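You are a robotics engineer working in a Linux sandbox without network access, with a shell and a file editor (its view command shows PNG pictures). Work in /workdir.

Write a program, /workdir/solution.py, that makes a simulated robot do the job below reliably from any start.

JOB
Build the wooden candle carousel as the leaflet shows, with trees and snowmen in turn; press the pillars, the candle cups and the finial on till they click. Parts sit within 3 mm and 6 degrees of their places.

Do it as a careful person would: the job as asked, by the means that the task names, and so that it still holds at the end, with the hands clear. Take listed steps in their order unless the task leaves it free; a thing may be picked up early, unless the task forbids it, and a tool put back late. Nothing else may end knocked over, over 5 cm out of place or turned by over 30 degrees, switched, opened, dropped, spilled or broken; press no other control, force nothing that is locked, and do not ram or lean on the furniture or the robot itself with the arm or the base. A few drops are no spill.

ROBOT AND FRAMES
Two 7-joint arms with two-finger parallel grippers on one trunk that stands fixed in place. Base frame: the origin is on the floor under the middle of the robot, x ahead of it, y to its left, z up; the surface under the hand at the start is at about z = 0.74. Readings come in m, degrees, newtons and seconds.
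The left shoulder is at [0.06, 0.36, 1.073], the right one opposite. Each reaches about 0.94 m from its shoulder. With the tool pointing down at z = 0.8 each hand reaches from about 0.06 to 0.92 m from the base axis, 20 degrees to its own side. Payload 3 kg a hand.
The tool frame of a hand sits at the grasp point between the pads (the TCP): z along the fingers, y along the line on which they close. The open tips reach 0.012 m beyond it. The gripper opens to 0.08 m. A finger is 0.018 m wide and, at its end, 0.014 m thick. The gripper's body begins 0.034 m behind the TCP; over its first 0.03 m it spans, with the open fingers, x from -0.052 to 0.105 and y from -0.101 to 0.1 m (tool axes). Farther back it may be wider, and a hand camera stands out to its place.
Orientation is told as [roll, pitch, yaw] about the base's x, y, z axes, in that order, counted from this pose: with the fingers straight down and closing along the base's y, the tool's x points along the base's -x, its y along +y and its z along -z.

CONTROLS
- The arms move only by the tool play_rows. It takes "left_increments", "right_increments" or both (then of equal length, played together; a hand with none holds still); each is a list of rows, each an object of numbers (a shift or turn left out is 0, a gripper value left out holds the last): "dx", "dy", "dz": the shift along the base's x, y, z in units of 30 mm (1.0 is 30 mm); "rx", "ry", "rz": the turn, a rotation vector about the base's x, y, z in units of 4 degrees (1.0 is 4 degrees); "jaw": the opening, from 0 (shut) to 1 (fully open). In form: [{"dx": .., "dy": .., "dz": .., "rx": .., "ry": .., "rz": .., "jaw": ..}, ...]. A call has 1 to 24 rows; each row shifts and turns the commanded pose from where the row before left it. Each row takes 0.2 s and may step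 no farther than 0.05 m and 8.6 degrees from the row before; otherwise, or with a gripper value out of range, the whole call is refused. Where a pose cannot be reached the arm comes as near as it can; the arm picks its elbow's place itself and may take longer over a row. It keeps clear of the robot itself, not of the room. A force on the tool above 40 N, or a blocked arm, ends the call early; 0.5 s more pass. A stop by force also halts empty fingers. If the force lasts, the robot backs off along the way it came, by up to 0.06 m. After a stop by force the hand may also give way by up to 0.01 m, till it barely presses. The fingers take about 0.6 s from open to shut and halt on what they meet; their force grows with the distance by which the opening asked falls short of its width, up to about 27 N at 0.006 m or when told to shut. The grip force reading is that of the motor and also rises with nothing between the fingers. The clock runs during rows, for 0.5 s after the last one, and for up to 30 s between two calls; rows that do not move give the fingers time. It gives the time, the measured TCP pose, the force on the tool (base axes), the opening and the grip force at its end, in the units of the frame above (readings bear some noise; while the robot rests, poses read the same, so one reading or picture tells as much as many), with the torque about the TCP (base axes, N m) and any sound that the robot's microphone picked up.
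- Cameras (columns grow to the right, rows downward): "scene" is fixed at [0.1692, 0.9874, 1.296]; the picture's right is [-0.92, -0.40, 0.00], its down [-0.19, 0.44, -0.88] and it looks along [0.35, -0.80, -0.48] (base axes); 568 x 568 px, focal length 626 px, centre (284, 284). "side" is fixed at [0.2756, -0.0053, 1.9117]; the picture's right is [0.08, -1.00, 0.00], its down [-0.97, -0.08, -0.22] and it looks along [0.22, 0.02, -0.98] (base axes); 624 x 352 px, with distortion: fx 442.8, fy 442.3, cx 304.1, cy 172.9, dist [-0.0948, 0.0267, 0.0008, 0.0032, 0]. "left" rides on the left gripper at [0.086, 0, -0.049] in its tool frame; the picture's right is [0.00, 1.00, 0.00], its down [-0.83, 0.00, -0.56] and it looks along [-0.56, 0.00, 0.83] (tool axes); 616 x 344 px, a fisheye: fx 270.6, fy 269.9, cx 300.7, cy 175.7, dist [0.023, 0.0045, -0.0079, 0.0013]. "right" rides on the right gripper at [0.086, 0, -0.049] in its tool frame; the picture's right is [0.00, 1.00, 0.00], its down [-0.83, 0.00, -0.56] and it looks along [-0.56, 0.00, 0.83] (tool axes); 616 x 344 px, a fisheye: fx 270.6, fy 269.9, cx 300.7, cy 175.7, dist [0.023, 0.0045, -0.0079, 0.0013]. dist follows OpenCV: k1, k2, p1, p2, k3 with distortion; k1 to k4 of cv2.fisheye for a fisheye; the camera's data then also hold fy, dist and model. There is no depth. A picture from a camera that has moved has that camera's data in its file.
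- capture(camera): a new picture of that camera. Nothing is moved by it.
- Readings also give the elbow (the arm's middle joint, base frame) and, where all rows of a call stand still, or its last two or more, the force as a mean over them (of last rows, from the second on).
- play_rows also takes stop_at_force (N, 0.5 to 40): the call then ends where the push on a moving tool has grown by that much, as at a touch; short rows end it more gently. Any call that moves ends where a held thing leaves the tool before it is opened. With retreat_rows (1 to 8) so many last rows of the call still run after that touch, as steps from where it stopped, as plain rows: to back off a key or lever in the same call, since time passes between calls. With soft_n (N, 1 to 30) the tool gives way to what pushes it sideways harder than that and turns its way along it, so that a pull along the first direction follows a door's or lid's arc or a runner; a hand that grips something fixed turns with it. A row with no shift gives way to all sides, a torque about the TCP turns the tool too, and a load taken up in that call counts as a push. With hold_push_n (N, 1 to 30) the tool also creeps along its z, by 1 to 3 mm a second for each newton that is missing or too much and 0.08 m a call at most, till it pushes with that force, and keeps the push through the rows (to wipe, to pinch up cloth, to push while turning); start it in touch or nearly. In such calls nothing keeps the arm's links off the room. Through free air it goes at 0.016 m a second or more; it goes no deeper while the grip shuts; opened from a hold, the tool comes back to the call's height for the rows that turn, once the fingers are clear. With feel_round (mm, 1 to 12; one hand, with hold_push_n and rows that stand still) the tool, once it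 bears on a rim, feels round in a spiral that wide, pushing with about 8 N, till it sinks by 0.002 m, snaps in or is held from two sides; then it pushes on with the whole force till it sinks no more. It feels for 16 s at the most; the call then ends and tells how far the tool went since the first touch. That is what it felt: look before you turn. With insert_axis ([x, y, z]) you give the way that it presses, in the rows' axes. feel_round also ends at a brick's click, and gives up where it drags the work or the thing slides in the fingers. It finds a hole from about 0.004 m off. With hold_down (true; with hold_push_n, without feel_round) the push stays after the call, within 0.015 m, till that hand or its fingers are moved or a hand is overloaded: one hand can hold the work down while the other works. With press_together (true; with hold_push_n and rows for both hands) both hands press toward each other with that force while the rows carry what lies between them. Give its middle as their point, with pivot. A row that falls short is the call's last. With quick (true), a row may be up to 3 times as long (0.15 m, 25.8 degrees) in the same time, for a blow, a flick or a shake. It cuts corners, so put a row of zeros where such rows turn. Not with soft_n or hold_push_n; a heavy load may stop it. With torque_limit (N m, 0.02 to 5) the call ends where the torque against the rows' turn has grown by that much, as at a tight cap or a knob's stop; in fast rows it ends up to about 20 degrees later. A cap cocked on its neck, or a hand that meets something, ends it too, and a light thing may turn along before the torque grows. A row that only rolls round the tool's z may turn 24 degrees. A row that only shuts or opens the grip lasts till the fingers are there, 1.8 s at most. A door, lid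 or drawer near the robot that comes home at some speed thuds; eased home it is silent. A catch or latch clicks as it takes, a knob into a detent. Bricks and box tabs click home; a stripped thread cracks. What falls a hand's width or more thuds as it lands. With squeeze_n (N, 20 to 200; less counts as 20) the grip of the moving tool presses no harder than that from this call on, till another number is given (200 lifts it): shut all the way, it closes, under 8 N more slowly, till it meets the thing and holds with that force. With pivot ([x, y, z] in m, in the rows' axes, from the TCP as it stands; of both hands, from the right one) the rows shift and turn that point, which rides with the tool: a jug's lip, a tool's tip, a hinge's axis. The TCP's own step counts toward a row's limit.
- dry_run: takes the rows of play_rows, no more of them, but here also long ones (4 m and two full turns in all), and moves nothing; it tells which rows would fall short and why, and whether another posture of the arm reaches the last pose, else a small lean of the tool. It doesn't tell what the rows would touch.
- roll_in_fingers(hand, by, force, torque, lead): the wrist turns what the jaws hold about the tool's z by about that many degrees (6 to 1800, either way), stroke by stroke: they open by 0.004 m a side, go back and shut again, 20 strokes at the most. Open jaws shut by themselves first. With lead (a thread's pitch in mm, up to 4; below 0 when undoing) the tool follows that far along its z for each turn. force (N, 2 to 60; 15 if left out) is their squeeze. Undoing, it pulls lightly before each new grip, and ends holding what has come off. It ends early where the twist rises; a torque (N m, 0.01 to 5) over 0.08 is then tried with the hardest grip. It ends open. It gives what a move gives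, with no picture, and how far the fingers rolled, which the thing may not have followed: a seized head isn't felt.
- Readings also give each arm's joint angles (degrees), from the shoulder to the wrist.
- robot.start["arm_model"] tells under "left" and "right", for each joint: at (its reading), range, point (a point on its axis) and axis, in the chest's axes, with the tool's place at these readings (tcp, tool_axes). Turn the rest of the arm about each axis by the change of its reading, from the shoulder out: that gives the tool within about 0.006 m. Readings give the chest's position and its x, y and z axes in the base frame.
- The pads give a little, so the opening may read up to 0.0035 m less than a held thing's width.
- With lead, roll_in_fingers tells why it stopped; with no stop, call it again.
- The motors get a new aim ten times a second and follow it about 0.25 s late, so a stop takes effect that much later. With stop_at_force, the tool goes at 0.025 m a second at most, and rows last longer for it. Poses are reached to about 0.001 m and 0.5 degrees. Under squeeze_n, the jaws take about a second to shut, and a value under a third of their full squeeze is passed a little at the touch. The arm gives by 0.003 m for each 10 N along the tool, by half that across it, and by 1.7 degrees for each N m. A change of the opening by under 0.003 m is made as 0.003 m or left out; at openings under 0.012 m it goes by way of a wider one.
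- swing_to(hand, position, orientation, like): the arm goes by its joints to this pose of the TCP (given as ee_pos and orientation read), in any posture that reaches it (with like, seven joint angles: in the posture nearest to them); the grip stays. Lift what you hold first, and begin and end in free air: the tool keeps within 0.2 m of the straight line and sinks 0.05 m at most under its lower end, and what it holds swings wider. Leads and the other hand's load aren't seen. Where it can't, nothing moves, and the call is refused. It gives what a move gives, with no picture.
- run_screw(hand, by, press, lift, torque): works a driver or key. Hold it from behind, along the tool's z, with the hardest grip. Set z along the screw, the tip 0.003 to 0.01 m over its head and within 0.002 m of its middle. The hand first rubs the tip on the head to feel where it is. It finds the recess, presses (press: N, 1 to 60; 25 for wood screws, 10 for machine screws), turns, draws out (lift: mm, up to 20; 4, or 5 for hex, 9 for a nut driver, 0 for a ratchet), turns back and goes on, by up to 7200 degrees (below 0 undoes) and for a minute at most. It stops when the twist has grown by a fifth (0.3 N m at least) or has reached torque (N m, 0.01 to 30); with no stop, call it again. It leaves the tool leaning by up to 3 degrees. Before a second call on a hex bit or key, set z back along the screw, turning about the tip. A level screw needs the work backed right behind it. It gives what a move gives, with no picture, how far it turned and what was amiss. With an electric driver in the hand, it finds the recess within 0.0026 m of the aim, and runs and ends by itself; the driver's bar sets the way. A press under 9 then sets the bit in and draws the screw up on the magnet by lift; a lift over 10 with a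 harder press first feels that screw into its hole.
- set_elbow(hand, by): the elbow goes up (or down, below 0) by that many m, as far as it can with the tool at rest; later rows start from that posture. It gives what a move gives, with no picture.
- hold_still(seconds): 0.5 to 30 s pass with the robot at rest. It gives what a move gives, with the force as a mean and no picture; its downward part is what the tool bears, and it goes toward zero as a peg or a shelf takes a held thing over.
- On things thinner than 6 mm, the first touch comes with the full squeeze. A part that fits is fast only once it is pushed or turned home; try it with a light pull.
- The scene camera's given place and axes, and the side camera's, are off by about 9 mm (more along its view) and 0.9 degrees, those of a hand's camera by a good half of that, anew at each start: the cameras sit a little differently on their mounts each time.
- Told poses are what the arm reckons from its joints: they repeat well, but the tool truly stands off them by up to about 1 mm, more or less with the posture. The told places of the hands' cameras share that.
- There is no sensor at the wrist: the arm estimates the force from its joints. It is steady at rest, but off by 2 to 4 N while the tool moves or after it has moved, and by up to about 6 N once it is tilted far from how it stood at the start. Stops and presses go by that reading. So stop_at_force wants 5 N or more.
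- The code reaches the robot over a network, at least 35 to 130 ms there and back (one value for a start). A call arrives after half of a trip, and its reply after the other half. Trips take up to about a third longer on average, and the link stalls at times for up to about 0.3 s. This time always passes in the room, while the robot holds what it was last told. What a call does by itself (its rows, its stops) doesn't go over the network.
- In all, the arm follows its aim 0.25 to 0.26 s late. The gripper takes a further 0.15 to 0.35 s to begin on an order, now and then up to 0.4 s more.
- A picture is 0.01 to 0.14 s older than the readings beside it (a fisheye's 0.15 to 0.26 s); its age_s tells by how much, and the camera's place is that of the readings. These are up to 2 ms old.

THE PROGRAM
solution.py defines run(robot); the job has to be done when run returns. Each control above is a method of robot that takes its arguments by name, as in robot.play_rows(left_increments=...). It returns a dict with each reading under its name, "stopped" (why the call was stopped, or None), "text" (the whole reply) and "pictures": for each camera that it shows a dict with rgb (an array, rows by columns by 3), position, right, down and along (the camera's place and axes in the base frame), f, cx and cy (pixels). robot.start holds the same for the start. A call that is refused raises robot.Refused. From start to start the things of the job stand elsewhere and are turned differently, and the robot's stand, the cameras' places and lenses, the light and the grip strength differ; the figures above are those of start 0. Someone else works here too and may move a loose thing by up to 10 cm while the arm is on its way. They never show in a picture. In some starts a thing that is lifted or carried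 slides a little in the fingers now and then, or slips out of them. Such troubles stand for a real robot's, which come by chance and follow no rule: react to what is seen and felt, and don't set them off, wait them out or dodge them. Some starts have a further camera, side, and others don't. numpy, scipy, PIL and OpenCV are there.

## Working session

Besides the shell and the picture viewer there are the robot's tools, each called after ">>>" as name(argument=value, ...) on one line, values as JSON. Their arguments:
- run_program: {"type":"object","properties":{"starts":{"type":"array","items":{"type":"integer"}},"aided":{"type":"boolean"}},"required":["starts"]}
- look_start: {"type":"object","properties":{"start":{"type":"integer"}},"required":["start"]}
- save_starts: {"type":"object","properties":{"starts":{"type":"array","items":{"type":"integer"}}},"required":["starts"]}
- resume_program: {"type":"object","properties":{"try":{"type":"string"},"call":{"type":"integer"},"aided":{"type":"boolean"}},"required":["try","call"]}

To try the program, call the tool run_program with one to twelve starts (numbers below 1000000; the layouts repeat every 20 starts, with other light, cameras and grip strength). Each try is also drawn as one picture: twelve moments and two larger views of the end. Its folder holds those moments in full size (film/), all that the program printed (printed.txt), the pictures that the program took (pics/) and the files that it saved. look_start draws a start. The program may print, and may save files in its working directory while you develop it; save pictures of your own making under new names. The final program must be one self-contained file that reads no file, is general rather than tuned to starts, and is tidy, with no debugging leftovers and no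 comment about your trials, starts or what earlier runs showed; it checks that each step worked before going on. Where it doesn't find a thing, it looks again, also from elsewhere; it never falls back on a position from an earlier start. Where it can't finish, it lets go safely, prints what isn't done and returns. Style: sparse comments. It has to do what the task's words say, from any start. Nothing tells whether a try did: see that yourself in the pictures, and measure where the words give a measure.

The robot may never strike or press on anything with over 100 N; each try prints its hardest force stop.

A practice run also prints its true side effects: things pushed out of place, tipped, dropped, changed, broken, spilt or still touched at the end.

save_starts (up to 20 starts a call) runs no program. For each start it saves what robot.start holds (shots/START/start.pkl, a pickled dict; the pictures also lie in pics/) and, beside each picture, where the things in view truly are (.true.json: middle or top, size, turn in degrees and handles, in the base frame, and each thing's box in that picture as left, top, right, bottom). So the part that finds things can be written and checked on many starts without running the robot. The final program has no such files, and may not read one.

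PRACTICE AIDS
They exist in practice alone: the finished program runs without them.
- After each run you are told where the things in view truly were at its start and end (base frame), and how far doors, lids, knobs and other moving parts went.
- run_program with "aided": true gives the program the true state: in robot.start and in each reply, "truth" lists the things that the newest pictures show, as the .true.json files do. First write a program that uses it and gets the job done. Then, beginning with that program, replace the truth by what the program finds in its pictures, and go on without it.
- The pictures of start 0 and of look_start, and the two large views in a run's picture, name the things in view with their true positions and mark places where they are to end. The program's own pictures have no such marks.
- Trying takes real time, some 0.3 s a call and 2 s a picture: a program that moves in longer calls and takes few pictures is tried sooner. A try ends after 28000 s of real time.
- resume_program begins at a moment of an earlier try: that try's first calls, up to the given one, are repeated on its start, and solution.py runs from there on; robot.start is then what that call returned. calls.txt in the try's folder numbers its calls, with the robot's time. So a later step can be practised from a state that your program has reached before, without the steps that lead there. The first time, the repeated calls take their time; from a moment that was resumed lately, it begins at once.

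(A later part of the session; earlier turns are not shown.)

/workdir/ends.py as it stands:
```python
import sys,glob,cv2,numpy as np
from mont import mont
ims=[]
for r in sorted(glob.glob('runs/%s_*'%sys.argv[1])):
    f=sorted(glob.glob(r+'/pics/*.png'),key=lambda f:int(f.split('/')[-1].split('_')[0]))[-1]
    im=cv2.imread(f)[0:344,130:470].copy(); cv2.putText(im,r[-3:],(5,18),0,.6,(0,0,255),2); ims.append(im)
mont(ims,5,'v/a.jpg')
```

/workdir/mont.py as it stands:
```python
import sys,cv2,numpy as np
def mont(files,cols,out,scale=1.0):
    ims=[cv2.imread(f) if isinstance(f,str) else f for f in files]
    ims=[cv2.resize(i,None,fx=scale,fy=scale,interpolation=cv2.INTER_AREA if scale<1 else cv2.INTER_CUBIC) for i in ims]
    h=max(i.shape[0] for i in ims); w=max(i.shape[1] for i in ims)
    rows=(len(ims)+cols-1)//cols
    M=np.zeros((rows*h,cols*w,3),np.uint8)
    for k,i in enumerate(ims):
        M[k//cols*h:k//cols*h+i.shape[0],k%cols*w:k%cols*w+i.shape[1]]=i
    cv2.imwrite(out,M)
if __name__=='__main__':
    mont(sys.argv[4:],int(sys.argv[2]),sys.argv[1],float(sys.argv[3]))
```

>>> run_program(starts=[440,441,442,443,444,445,446,447,448,449])

```text
start 440: the program ran to its end; ended at 1216 s after 632 calls; force stops 0; side effects: none; picture: runs/039_start440/film.png
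truly, at the start (base frame, m): carousel base middle [0.538, 0.014, 0.761], turned -95.0 degrees; carousel turntable middle [0.634, 0.27, 0.835], turned 33.0 degrees; wooden snowman middle [0.337, -0.073, 0.77], turned -56.0 degrees; red candle middle [0.524, -0.174, 0.779], turned -96.0 degrees; wooden fir tree middle [0.346, -0.311, 0.771], turned 138.0 degrees; red candle middle [0.518, -0.234, 0.779], turned -96.0 degrees; wooden snowman middle [0.685, -0.229, 0.77], turned 179.0 degrees; red candle middle [0.512, -0.293, 0.779], turned -96.0 degrees; wooden fir tree middle [0.686, -0.359, 0.771], turned 129.0 degrees; red candle middle [0.506, -0.353, 0.779], turned -96.0 degrees; carousel top frame middle [0.656, 0.484, 0.751], turned -122.0 degrees; carousel fan middle [0.402, 0.396, 0.757], turned 39.0 degrees; carousel pillar middle [0.587, -0.18, 0.81], turned -96.0 degrees; candle cup middle [0.332, -0.179, 0.754], turned 172.0 degrees; carousel pillar middle [0.581, -0.24, 0.81], turned -96.0 degrees; candle cup middle [0.447, -0.188, 0.754], turned 2.0 degrees
truly, at the end (base frame, m): carousel base middle [0.538, 0.014, 0.761], turned -95.0 degrees; carousel turntable middle [0.537, 0.014, 0.86], turned -168.0 degrees; wooden snowman middle [0.506, 0.007, 0.804], turned 150.0 degrees; red candle middle [0.449, 0.022, 0.81], turned -60.0 degrees; wooden fir tree middle [0.544, -0.017, 0.805], turned -3.0 degrees; red candle middle [0.545, 0.102, 0.81], turned -96.0 degrees; wooden snowman middle [0.568, 0.021, 0.804], turned 177.0 degrees; red candle middle [0.53, -0.074, 0.81], turned -96.0 degrees; wooden fir tree middle [0.53, 0.045, 0.805], turned -73.0 degrees; red candle middle [0.625, 0.006, 0.81], turned -72.0 degrees; carousel top frame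 middle [0.538, 0.014, 0.888], turned 175.0 degrees; carousel fan middle [0.538, 0.014, 0.929], turned 39.0 degrees; carousel pillar middle [0.495, 0.065, 0.825], turned -96.0 degrees; candle cup middle [0.625, 0.007, 0.776], turned 178.0 degrees; carousel pillar middle [0.58, -0.036, 0.825], turned -96.0 degrees; candle cup middle [0.545, 0.102, 0.776], turned -48.0 degrees
The carousel is built.

start 441: the program ran to its end; ended at 1168 s after 634 calls; force stops 0; side effects: none; picture: runs/039_start441/film.png
truly, at the start (base frame, m): carousel base middle [0.622, 0.134, 0.761], turned -95.0 degrees; carousel turntable middle [0.717, 0.369, 0.835], turned -119.0 degrees; wooden snowman middle [0.469, 0.221, 0.77], turned 20.0 degrees; red candle middle [0.583, -0.041, 0.779], turned -84.0 degrees; wooden fir tree middle [0.462, -0.287, 0.771], turned 155.0 degrees; red candle middle [0.59, -0.101, 0.779], turned -84.0 degrees; wooden snowman middle [0.453, 0.008, 0.77], turned 153.0 degrees; red candle middle [0.596, -0.16, 0.779], turned -84.0 degrees; wooden fir tree middle [0.733, -0.332, 0.771], turned -59.0 degrees; red candle middle [0.603, -0.22, 0.779], turned -84.0 degrees; carousel top frame middle [0.872, 0.556, 0.751], turned 33.0 degrees; carousel fan middle [0.482, 0.405, 0.757], turned -168.0 degrees; carousel pillar middle [0.647, -0.034, 0.81], turned -84.0 degrees; candle cup middle [0.549, -0.288, 0.754], turned -161.0 degrees; carousel pillar middle [0.653, -0.094, 0.81], turned -84.0 degrees; candle cup middle [0.429, -0.354, 0.754], turned -112.0 degrees
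truly, at the end (base frame, m): carousel base middle [0.624, 0.134, 0.761], turned -95.0 degrees; carousel turntable middle [0.623, 0.134, 0.86], turned -80.0 degrees; wooden snowman middle [0.655, 0.14, 0.804], turned 8.0 degrees; red candle middle [0.535, 0.142, 0.81], turned -168.0 degrees; wooden fir tree middle [0.618, 0.165, 0.805], turned -166.0 degrees; red candle middle [0.712, 0.125, 0.81], turned -96.0 degrees; wooden snowman middle [0.592, 0.128, 0.804], turned 45.0 degrees; red candle middle [0.632, 0.222, 0.81], turned -83.0 degrees; wooden fir tree middle [0.629, 0.103, 0.805], turned -21.0 degrees; red candle middle [0.615, 0.046, 0.81], turned -96.0 degrees; carousel top frame middle [0.624, 0.134, 0.888], turned -5.0 degrees; carousel fan middle [0.624, 0.134, 0.929], turned -168.0 degrees; carousel pillar middle [0.581, 0.185, 0.825], turned -84.0 degrees; candle cup middle [0.536, 0.142, 0.776], turned 91.0 degrees; carousel pillar middle [0.674, 0.176, 0.825], turned -84.0 degrees; candle cup middle [0.632, 0.221, 0.776], turned -118.0 degrees
The carousel is built.

start 442: the program ran to its end; ended at 1162 s after 635 calls; force stops 0; side effects: none; picture: runs/039_start442/film.png
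truly, at the start (base frame, m): carousel base middle [0.603, 0.183, 0.761], turned 4.0 degrees; carousel turntable middle [0.652, 0.387, 0.835], turned -171.0 degrees; wooden snowman middle [0.413, 0.149, 0.77], turned 173.0 degrees; red candle middle [0.578, -0.01, 0.779], turned -90.0 degrees; wooden fir tree middle [0.525, -0.033, 0.771], turned 3.0 degrees; red candle middle [0.578, -0.07, 0.779], turned -90.0 degrees; wooden snowman middle [0.469, -0.193, 0.77], turned 156.0 degrees; red candle middle [0.578, -0.13, 0.779], turned -90.0 degrees; wooden fir tree middle [0.468, -0.13, 0.771], turned 85.0 degrees; red candle middle [0.578, -0.19, 0.779], turned -90.0 degrees; carousel top frame middle [0.761, 0.559, 0.751], turned -93.0 degrees; carousel fan middle [0.435, 0.583, 0.757], turned 147.0 degrees; carousel pillar middle [0.642, -0.01, 0.81], turned -90.0 degrees; candle cup middle [0.428, 0.059, 0.754], turned -174.0 degrees; carousel pillar middle [0.642, -0.07, 0.81], turned -90.0 degrees; candle cup middle [0.459, -0.002, 0.754], turned 151.0 degrees
truly, at the end (base frame, m): carousel base middle [0.603, 0.183, 0.761], turned 3.0 degrees; carousel turntable middle [0.603, 0.183, 0.86], turned -172.0 degrees; wooden snowman middle [0.598, 0.215, 0.804], turned -152.0 degrees; red candle middle [0.514, 0.179, 0.81], turned -102.0 degrees; wooden fir tree middle [0.635, 0.188, 0.805], turned -33.0 degrees; red candle middle [0.607, 0.095, 0.81], turned -89.0 degrees; wooden snowman middle [0.608, 0.151, 0.804], turned 131.0 degrees; red candle middle [0.69, 0.187, 0.81], turned -91.0 degrees; wooden fir tree middle [0.571, 0.179, 0.805], turned -35.0 degrees; red candle middle [0.599, 0.272, 0.81], turned -89.0 degrees; carousel top frame middle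 [0.603, 0.183, 0.888], turned -178.0 degrees; carousel fan middle [0.603, 0.183, 0.929], turned 148.0 degrees; carousel pillar middle [0.651, 0.139, 0.825], turned -90.0 degrees; candle cup middle [0.691, 0.187, 0.776], turned -170.0 degrees; carousel pillar middle [0.647, 0.232, 0.825], turned -90.0 degrees; candle cup middle [0.607, 0.095, 0.776], turned 115.0 degrees
The carousel is built.

start 443: the program ran to its end; ended at 1254 s after 687 calls; force stops 0; side effects: none; picture: runs/039_start443/film.png
truly, at the start (base frame, m): carousel base middle [0.612, 0.144, 0.761], turned 83.0 degrees; carousel turntable middle [0.64, 0.329, 0.835], turned -87.0 degrees; wooden snowman middle [0.483, -0.35, 0.77], turned -59.0 degrees; red candle middle [0.573, -0.038, 0.779], turned -89.0 degrees; wooden fir tree middle [0.781, -0.086, 0.771], turned -36.0 degrees; red candle middle [0.574, -0.098, 0.779], turned -89.0 degrees; wooden snowman middle [0.366, 0.142, 0.77], turned 61.0 degrees; red candle middle [0.575, -0.158, 0.779], turned -89.0 degrees; wooden fir tree middle [0.734, -0.237, 0.771], turned 107.0 degrees; red candle middle [0.577, -0.218, 0.779], turned -89.0 degrees; carousel top frame middle [0.749, 0.535, 0.751], turned 50.0 degrees; carousel fan middle [0.449, 0.564, 0.757], turned -108.0 degrees; carousel pillar middle [0.637, -0.037, 0.81], turned -89.0 degrees; candle cup middle [0.451, -0.08, 0.754], turned 36.0 degrees; carousel pillar middle [0.638, -0.097, 0.81], turned -89.0 degrees; candle cup middle [0.435, -0.221, 0.754], turned 104.0 degrees
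truly, at the end (base frame, m): carousel base middle [0.612, 0.145, 0.761], turned 83.0 degrees; carousel turntable middle [0.612, 0.145, 0.86], turned 95.0 degrees; wooden snowman middle [0.644, 0.147, 0.804], turned 38.0 degrees; red candle middle [0.524, 0.156, 0.81], turned -77.0 degrees; wooden fir tree middle [0.614, 0.113, 0.805], turned -12.0 degrees; red candle middle [0.7, 0.134, 0.81], turned -89.0 degrees; wooden snowman middle [0.58, 0.142, 0.804], turned -119.0 degrees; red candle middle [0.623, 0.232, 0.81], turned -89.0 degrees; wooden fir tree middle [0.609, 0.176, 0.805], turned -72.0 degrees; red candle middle [0.601, 0.057, 0.81], turned -113.0 degrees; carousel top frame middle [0.612, 0.145, 0.888], turned -7.0 degrees; carousel fan middle [0.612, 0.145, 0.929], turned -112.0 degrees; carousel pillar middle [0.664, 0.185, 0.825], turned -91.0 degrees; candle cup middle [0.601, 0.057, 0.776], turned 13.0 degrees; carousel pillar middle [0.571, 0.197, 0.825], turned -89.0 degrees; candle cup middle [0.623, 0.232, 0.776], turned 105.0 degrees
the frame was missed; looking again
The carousel is built.

start 444: the program ran to its end; ended at 1240 s after 667 calls; force stops 0; side effects: none; picture: runs/039_start444/film.png
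truly, at the start (base frame, m): carousel base middle [0.602, 0.12, 0.761], turned -79.0 degrees; carousel turntable middle [0.668, 0.372, 0.835], turned -91.0 degrees; wooden snowman middle [0.377, -0.073, 0.77], turned -15.0 degrees; red candle middle [0.57, -0.072, 0.779], turned -88.0 degrees; wooden fir tree middle [0.403, -0.161, 0.771], turned 178.0 degrees; red candle middle [0.572, -0.132, 0.779], turned -88.0 degrees; wooden snowman middle [0.37, -0.249, 0.77], turned 178.0 degrees; red candle middle [0.574, -0.192, 0.779], turned -88.0 degrees; wooden fir tree middle [0.372, -0.34, 0.771], turned 126.0 degrees; red candle middle [0.576, -0.252, 0.779], turned -88.0 degrees; carousel top frame middle [0.777, 0.513, 0.751], turned 103.0 degrees; carousel fan middle [0.494, 0.509, 0.757], turned -95.0 degrees; carousel pillar middle [0.634, -0.07, 0.81], turned -88.0 degrees; candle cup middle [0.706, -0.135, 0.754], turned 47.0 degrees; carousel pillar middle [0.636, -0.13, 0.81], turned -88.0 degrees; candle cup middle [0.497, -0.17, 0.754], turned 134.0 degrees
truly, at the end (base frame, m): carousel base middle [0.6, 0.121, 0.761], turned -79.0 degrees; carousel turntable middle [0.6, 0.121, 0.86], turned 152.0 degrees; wooden snowman middle [0.585, 0.093, 0.804], turned -134.0 degrees; red candle middle [0.686, 0.138, 0.81], turned -100.0 degrees; wooden fir tree middle [0.572, 0.136, 0.805], turned 47.0 degrees; red candle middle [0.513, 0.104, 0.81], turned 176.0 degrees; wooden snowman middle [0.615, 0.149, 0.804], turned 169.0 degrees; red candle middle [0.583, 0.208, 0.81], turned -88.0 degrees; wooden fir tree middle [0.628, 0.106, 0.805], turned 33.0 degrees; red candle middle [0.617, 0.034, 0.81], turned -100.0 degrees; carousel top frame middle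 [0.601, 0.121, 0.888], turned 11.0 degrees; carousel fan middle [0.6, 0.121, 0.929], turned -88.0 degrees; carousel pillar middle [0.637, 0.176, 0.825], turned -87.0 degrees; candle cup middle [0.514, 0.104, 0.776], turned 48.0 degrees; carousel pillar middle [0.545, 0.158, 0.825], turned -88.0 degrees; candle cup middle [0.583, 0.207, 0.776], turned 62.0 degrees
the left arm stopped: stopped in row 5 (left hand): the held thing left the tool; the commanded pose is now the measured one; looking again
The carousel is built.

start 445: the program ran to its end; ended at 1391 s after 727 calls; force stops 0; side effects: none; picture: runs/039_start445/film.png
truly, at the start (base frame, m): carousel base middle [0.462, 0.222, 0.761], turned -79.0 degrees; carousel turntable middle [0.617, 0.432, 0.835], turned 78.0 degrees; wooden snowman middle [0.36, -0.086, 0.77], turned 102.0 degrees; red candle middle [0.528, -0.005, 0.779], turned -86.0 degrees; wooden fir tree middle [0.406, 0.032, 0.771], turned -162.0 degrees; red candle middle [0.532, -0.065, 0.779], turned -86.0 degrees; wooden snowman middle [0.392, -0.025, 0.77], turned -149.0 degrees; red candle middle [0.537, -0.125, 0.779], turned -86.0 degrees; wooden fir tree middle [0.469, 0.006, 0.771], turned 48.0 degrees; red candle middle [0.541, -0.185, 0.779], turned -86.0 degrees; carousel top frame middle [0.697, 0.624, 0.751], turned 11.0 degrees; carousel fan middle [0.381, 0.588, 0.757], turned 21.0 degrees; carousel pillar middle [0.592, -0.001, 0.81], turned -86.0 degrees; candle cup middle [0.332, 0.043, 0.754], turned -9.0 degrees; carousel pillar middle [0.596, -0.061, 0.81], turned -86.0 degrees; candle cup middle [0.449, -0.197, 0.754], turned 61.0 degrees
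truly, at the end (base frame, m): carousel base middle [0.461, 0.223, 0.761], turned -79.0 degrees; carousel turntable middle [0.461, 0.223, 0.86], turned 118.0 degrees; wooden snowman middle [0.489, 0.238, 0.804], turned 168.0 degrees; red candle middle [0.374, 0.206, 0.81], turned -50.0 degrees; wooden fir tree middle [0.446, 0.251, 0.805], turned -48.0 degrees; red candle middle [0.478, 0.136, 0.81], turned -110.0 degrees; wooden snowman middle [0.433, 0.208, 0.804], turned 18.0 degrees; red candle middle [0.547, 0.239, 0.81], turned -97.0 degrees; wooden fir tree middle [0.476, 0.195, 0.805], turned 73.0 degrees; red candle middle [0.445, 0.309, 0.81], turned -85.0 degrees; carousel top frame middle [0.461, 0.222, 0.888], turned -79.0 degrees; carousel fan middle [0.461, 0.223, 0.929], turned 21.0 degrees; carousel pillar middle [0.407, 0.26, 0.825], turned -86.0 degrees; candle cup middle [0.548, 0.239, 0.776], turned -11.0 degrees; carousel pillar middle [0.498, 0.277, 0.825], turned -86.0 degrees; candle cup middle [0.478, 0.136, 0.776], turned 1.0 degrees
the right arm stopped: stopped in row 4 (right hand): the held thing left the tool; the commanded pose is now the measured one; looking again
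the cup was missed; looking again
The carousel is built.

start 446: the program ran to its end; ended at 1271 s after 670 calls; force stops 0; side effects: none; picture: runs/039_start446/film.png
truly, at the start (base frame, m): carousel base middle [0.423, 0.133, 0.761], turned 80.0 degrees; carousel turntable middle [0.633, 0.142, 0.835], turned -18.0 degrees; wooden snowman middle [0.436, -0.095, 0.77], turned 32.0 degrees; red candle middle [0.538, -0.058, 0.779], turned -87.0 degrees; wooden fir tree middle [0.512, -0.319, 0.771], turned -75.0 degrees; red candle middle [0.541, -0.117, 0.779], turned -87.0 degrees; wooden snowman middle [0.697, -0.067, 0.77], turned 22.0 degrees; red candle middle [0.544, -0.177, 0.779], turned -87.0 degrees; wooden fir tree middle [0.743, -0.243, 0.771], turned 8.0 degrees; red candle middle [0.547, -0.237, 0.779], turned -87.0 degrees; carousel top frame middle [0.705, 0.514, 0.751], turned 67.0 degrees; carousel fan middle [0.408, 0.531, 0.757], turned -46.0 degrees; carousel pillar middle [0.602, -0.054, 0.81], turned -87.0 degrees; candle cup middle [0.464, -0.21, 0.754], turned -180.0 degrees; carousel pillar middle [0.605, -0.114, 0.81], turned -87.0 degrees; candle cup middle [0.407, -0.229, 0.754], turned 83.0 degrees
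truly, at the end (base frame, m): carousel base middle [0.422, 0.131, 0.761], turned 80.0 degrees; carousel turntable middle [0.423, 0.131, 0.86], turned 160.0 degrees; wooden snowman middle [0.411, 0.101, 0.804], turned -114.0 degrees; red candle middle [0.335, 0.146, 0.81], turned -74.0 degrees; wooden fir tree middle [0.453, 0.12, 0.805], turned -39.0 degrees; red candle middle [0.408, 0.044, 0.81], turned -123.0 degrees; wooden snowman middle [0.434, 0.161, 0.804], turned -38.0 degrees; red candle middle [0.437, 0.219, 0.81], turned -87.0 degrees; wooden fir tree middle [0.393, 0.142, 0.805], turned -127.0 degrees; red candle middle [0.51, 0.117, 0.81], turned -75.0 degrees; carousel top frame middle [0.423, 0.131, 0.888], turned -10.0 degrees; carousel fan middle [0.423, 0.131, 0.929], turned -46.0 degrees; carousel pillar middle [0.384, 0.185, 0.825], turned -86.0 degrees; candle cup middle [0.408, 0.045, 0.776], turned -149.0 degrees; carousel pillar middle [0.476, 0.17, 0.825], turned -87.0 degrees; candle cup middle [0.437, 0.218, 0.776], turned 97.0 degrees
the cup is not where it was; looking again
The carousel is built.

start 447: the program ran to its end; ended at 1340 s after 736 calls; force stops 0; side effects: none; picture: runs/039_start447/film.png
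truly, at the start (base frame, m): carousel base middle [0.605, 0.172, 0.761], turned 93.0 degrees; carousel turntable middle [0.712, 0.374, 0.835], turned 100.0 degrees; wooden snowman middle [0.776, 0.173, 0.77], turned -165.0 degrees; red candle middle [0.593, 0.007, 0.779], turned -89.0 degrees; wooden fir tree middle [0.729, -0.062, 0.771], turned 170.0 degrees; red candle middle [0.594, -0.053, 0.779], turned -89.0 degrees; wooden snowman middle [0.421, 0.015, 0.77], turned 5.0 degrees; red candle middle [0.594, -0.113, 0.779], turned -89.0 degrees; wooden fir tree middle [0.461, 0.1, 0.771], turned 11.0 degrees; red candle middle [0.595, -0.173, 0.779], turned -89.0 degrees; carousel top frame middle [0.706, 0.554, 0.751], turned -27.0 degrees; carousel fan middle [0.47, 0.464, 0.757], turned -167.0 degrees; carousel pillar middle [0.657, 0.007, 0.81], turned -89.0 degrees; candle cup middle [0.504, -0.066, 0.754], turned 52.0 degrees; carousel pillar middle [0.658, -0.053, 0.81], turned -89.0 degrees; candle cup middle [0.477, -0.161, 0.754], turned 82.0 degrees
truly, at the end (base frame, m): carousel base middle [0.605, 0.172, 0.761], turned 93.0 degrees; carousel turntable middle [0.605, 0.172, 0.86], turned -57.0 degrees; wooden snowman middle [0.632, 0.189, 0.804], turned 99.0 degrees; red candle middle [0.517, 0.168, 0.81], turned -126.0 degrees; wooden fir tree middle [0.623, 0.145, 0.805], turned 170.0 degrees; red candle middle [0.61, 0.085, 0.81], turned -89.0 degrees; wooden snowman middle [0.578, 0.155, 0.804], turned -164.0 degrees; red candle middle [0.693, 0.176, 0.81], turned -90.0 degrees; wooden fir tree middle [0.588, 0.199, 0.805], turned 173.0 degrees; red candle middle [0.601, 0.261, 0.81], turned -90.0 degrees; carousel top frame middle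 [0.606, 0.173, 0.888], turned -87.0 degrees; carousel fan middle [0.605, 0.172, 0.929], turned -167.0 degrees; carousel pillar middle [0.654, 0.128, 0.825], turned -90.0 degrees; candle cup middle [0.601, 0.26, 0.776], turned -46.0 degrees; carousel pillar middle [0.65, 0.221, 0.825], turned -89.0 degrees; candle cup middle [0.693, 0.176, 0.776], turned 107.0 degrees
the left arm stopped: stopped in row 5 (left hand): the held thing left the tool; the commanded pose is now the measured one; looking again
The carousel is built.

start 448: the program ran to its end; ended at 1382 s after 712 calls; force stops 0; side effects: none; picture: runs/039_start448/film.png
truly, at the start (base frame, m): carousel base middle [0.692, 0.177, 0.761], turned -113.0 degrees; carousel turntable middle [0.764, 0.401, 0.835], turned -80.0 degrees; wooden snowman middle [0.565, -0.101, 0.77], turned -91.0 degrees; red candle middle [0.678, -0.01, 0.779], turned -90.0 degrees; wooden fir tree middle [0.833, -0.172, 0.771], turned 172.0 degrees; red candle middle [0.678, -0.07, 0.779], turned -90.0 degrees; wooden snowman middle [0.465, -0.006, 0.77], turned 63.0 degrees; red candle middle [0.678, -0.13, 0.779], turned -90.0 degrees; wooden fir tree middle [0.613, -0.07, 0.771], turned -25.0 degrees; red candle middle [0.678, -0.19, 0.779], turned -90.0 degrees; carousel top frame middle [0.774, 0.639, 0.751], turned -131.0 degrees; carousel fan middle [0.538, 0.554, 0.757], turned 144.0 degrees; carousel pillar middle [0.742, -0.01, 0.81], turned -90.0 degrees; candle cup middle [0.494, 0.058, 0.754], turned -159.0 degrees; carousel pillar middle [0.742, -0.07, 0.81], turned -90.0 degrees; candle cup middle [0.486, -0.069, 0.754], turned 64.0 degrees
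truly, at the end (base frame, m): carousel base middle [0.692, 0.177, 0.761], turned -112.0 degrees; carousel turntable middle [0.692, 0.177, 0.86], turned 165.0 degrees; wooden snowman middle [0.662, 0.185, 0.804], turned 127.0 degrees; red candle middle [0.774, 0.144, 0.81], turned -102.0 degrees; wooden fir tree middle [0.684, 0.146, 0.805], turned 125.0 degrees; red candle middle [0.61, 0.21, 0.81], turned -66.0 degrees; wooden snowman middle [0.723, 0.169, 0.804], turned -7.0 degrees; red candle middle [0.725, 0.259, 0.81], turned -138.0 degrees; wooden fir tree middle [0.701, 0.208, 0.805], turned -15.0 degrees; red candle middle [0.659, 0.095, 0.81], turned -90.0 degrees; carousel top frame middle [0.692, 0.177, 0.888], turned -112.0 degrees; carousel fan middle [0.693, 0.177, 0.929], turned 147.0 degrees; carousel pillar middle [0.666, 0.238, 0.825], turned -90.0 degrees; candle cup middle [0.774, 0.144, 0.776], turned -158.0 degrees; carousel pillar middle [0.753, 0.203, 0.825], turned -174.0 degrees; candle cup middle [0.725, 0.259, 0.776], turned 73.0 degrees
the fan is not where it was; looking again
The carousel is built.

start 449: the program ran to its end; ended at 1121 s after 602 calls; force stops 0; side effects: none; picture: runs/039_start449/film.png
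truly, at the start (base frame, m): carousel base middle [0.528, 0.055, 0.761], turned 174.0 degrees; carousel turntable middle [0.74, 0.057, 0.835], turned -66.0 degrees; wooden snowman middle [0.527, -0.118, 0.77], turned 55.0 degrees; red candle middle [0.628, -0.11, 0.779], turned -90.0 degrees; wooden fir tree middle [0.592, -0.414, 0.771], turned -138.0 degrees; red candle middle [0.628, -0.17, 0.779], turned -90.0 degrees; wooden snowman middle [0.552, -0.305, 0.77], turned 0.0 degrees; red candle middle [0.628, -0.23, 0.779], turned -90.0 degrees; wooden fir tree middle [0.484, -0.283, 0.771], turned 69.0 degrees; red candle middle [0.628, -0.29, 0.779], turned -90.0 degrees; carousel top frame middle [0.879, 0.378, 0.751], turned 16.0 degrees; carousel fan middle [0.563, 0.53, 0.757], turned -18.0 degrees; carousel pillar middle [0.692, -0.11, 0.81], turned -90.0 degrees; candle cup middle [0.469, -0.184, 0.754], turned 120.0 degrees; carousel pillar middle [0.692, -0.17, 0.81], turned -90.0 degrees; candle cup middle [0.765, -0.111, 0.754], turned 170.0 degrees
truly, at the end (base frame, m): carousel base middle [0.529, 0.056, 0.761], turned 174.0 degrees; carousel turntable middle [0.528, 0.056, 0.86], turned 33.0 degrees; wooden snowman middle [0.511, 0.083, 0.804], turned 154.0 degrees; red candle middle [0.538, 0.144, 0.81], turned -90.0 degrees; wooden fir tree middle [0.556, 0.073, 0.805], turned -39.0 degrees; red candle middle [0.441, 0.064, 0.81], turned -64.0 degrees; wooden snowman middle [0.546, 0.029, 0.804], turned 24.0 degrees; red candle middle [0.52, -0.032, 0.81], turned -90.0 degrees; wooden fir tree middle [0.502, 0.038, 0.805], turned 139.0 degrees; red candle middle [0.616, 0.047, 0.81], turned -78.0 degrees; carousel top frame middle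 [0.529, 0.056, 0.888], turned -95.0 degrees; carousel fan middle [0.529, 0.056, 0.929], turned -17.0 degrees; carousel pillar middle [0.478, 0.014, 0.825], turned -90.0 degrees; candle cup middle [0.616, 0.047, 0.776], turned 120.0 degrees; carousel pillar middle [0.58, 0.097, 0.825], turned -90.0 degrees; candle cup middle [0.441, 0.064, 0.776], turned -171.0 degrees
The carousel is built.
```

```bash
cd /workdir && python3 ends.py 039 && cmp solution.py final_039.py
```

```text
(no output)
```

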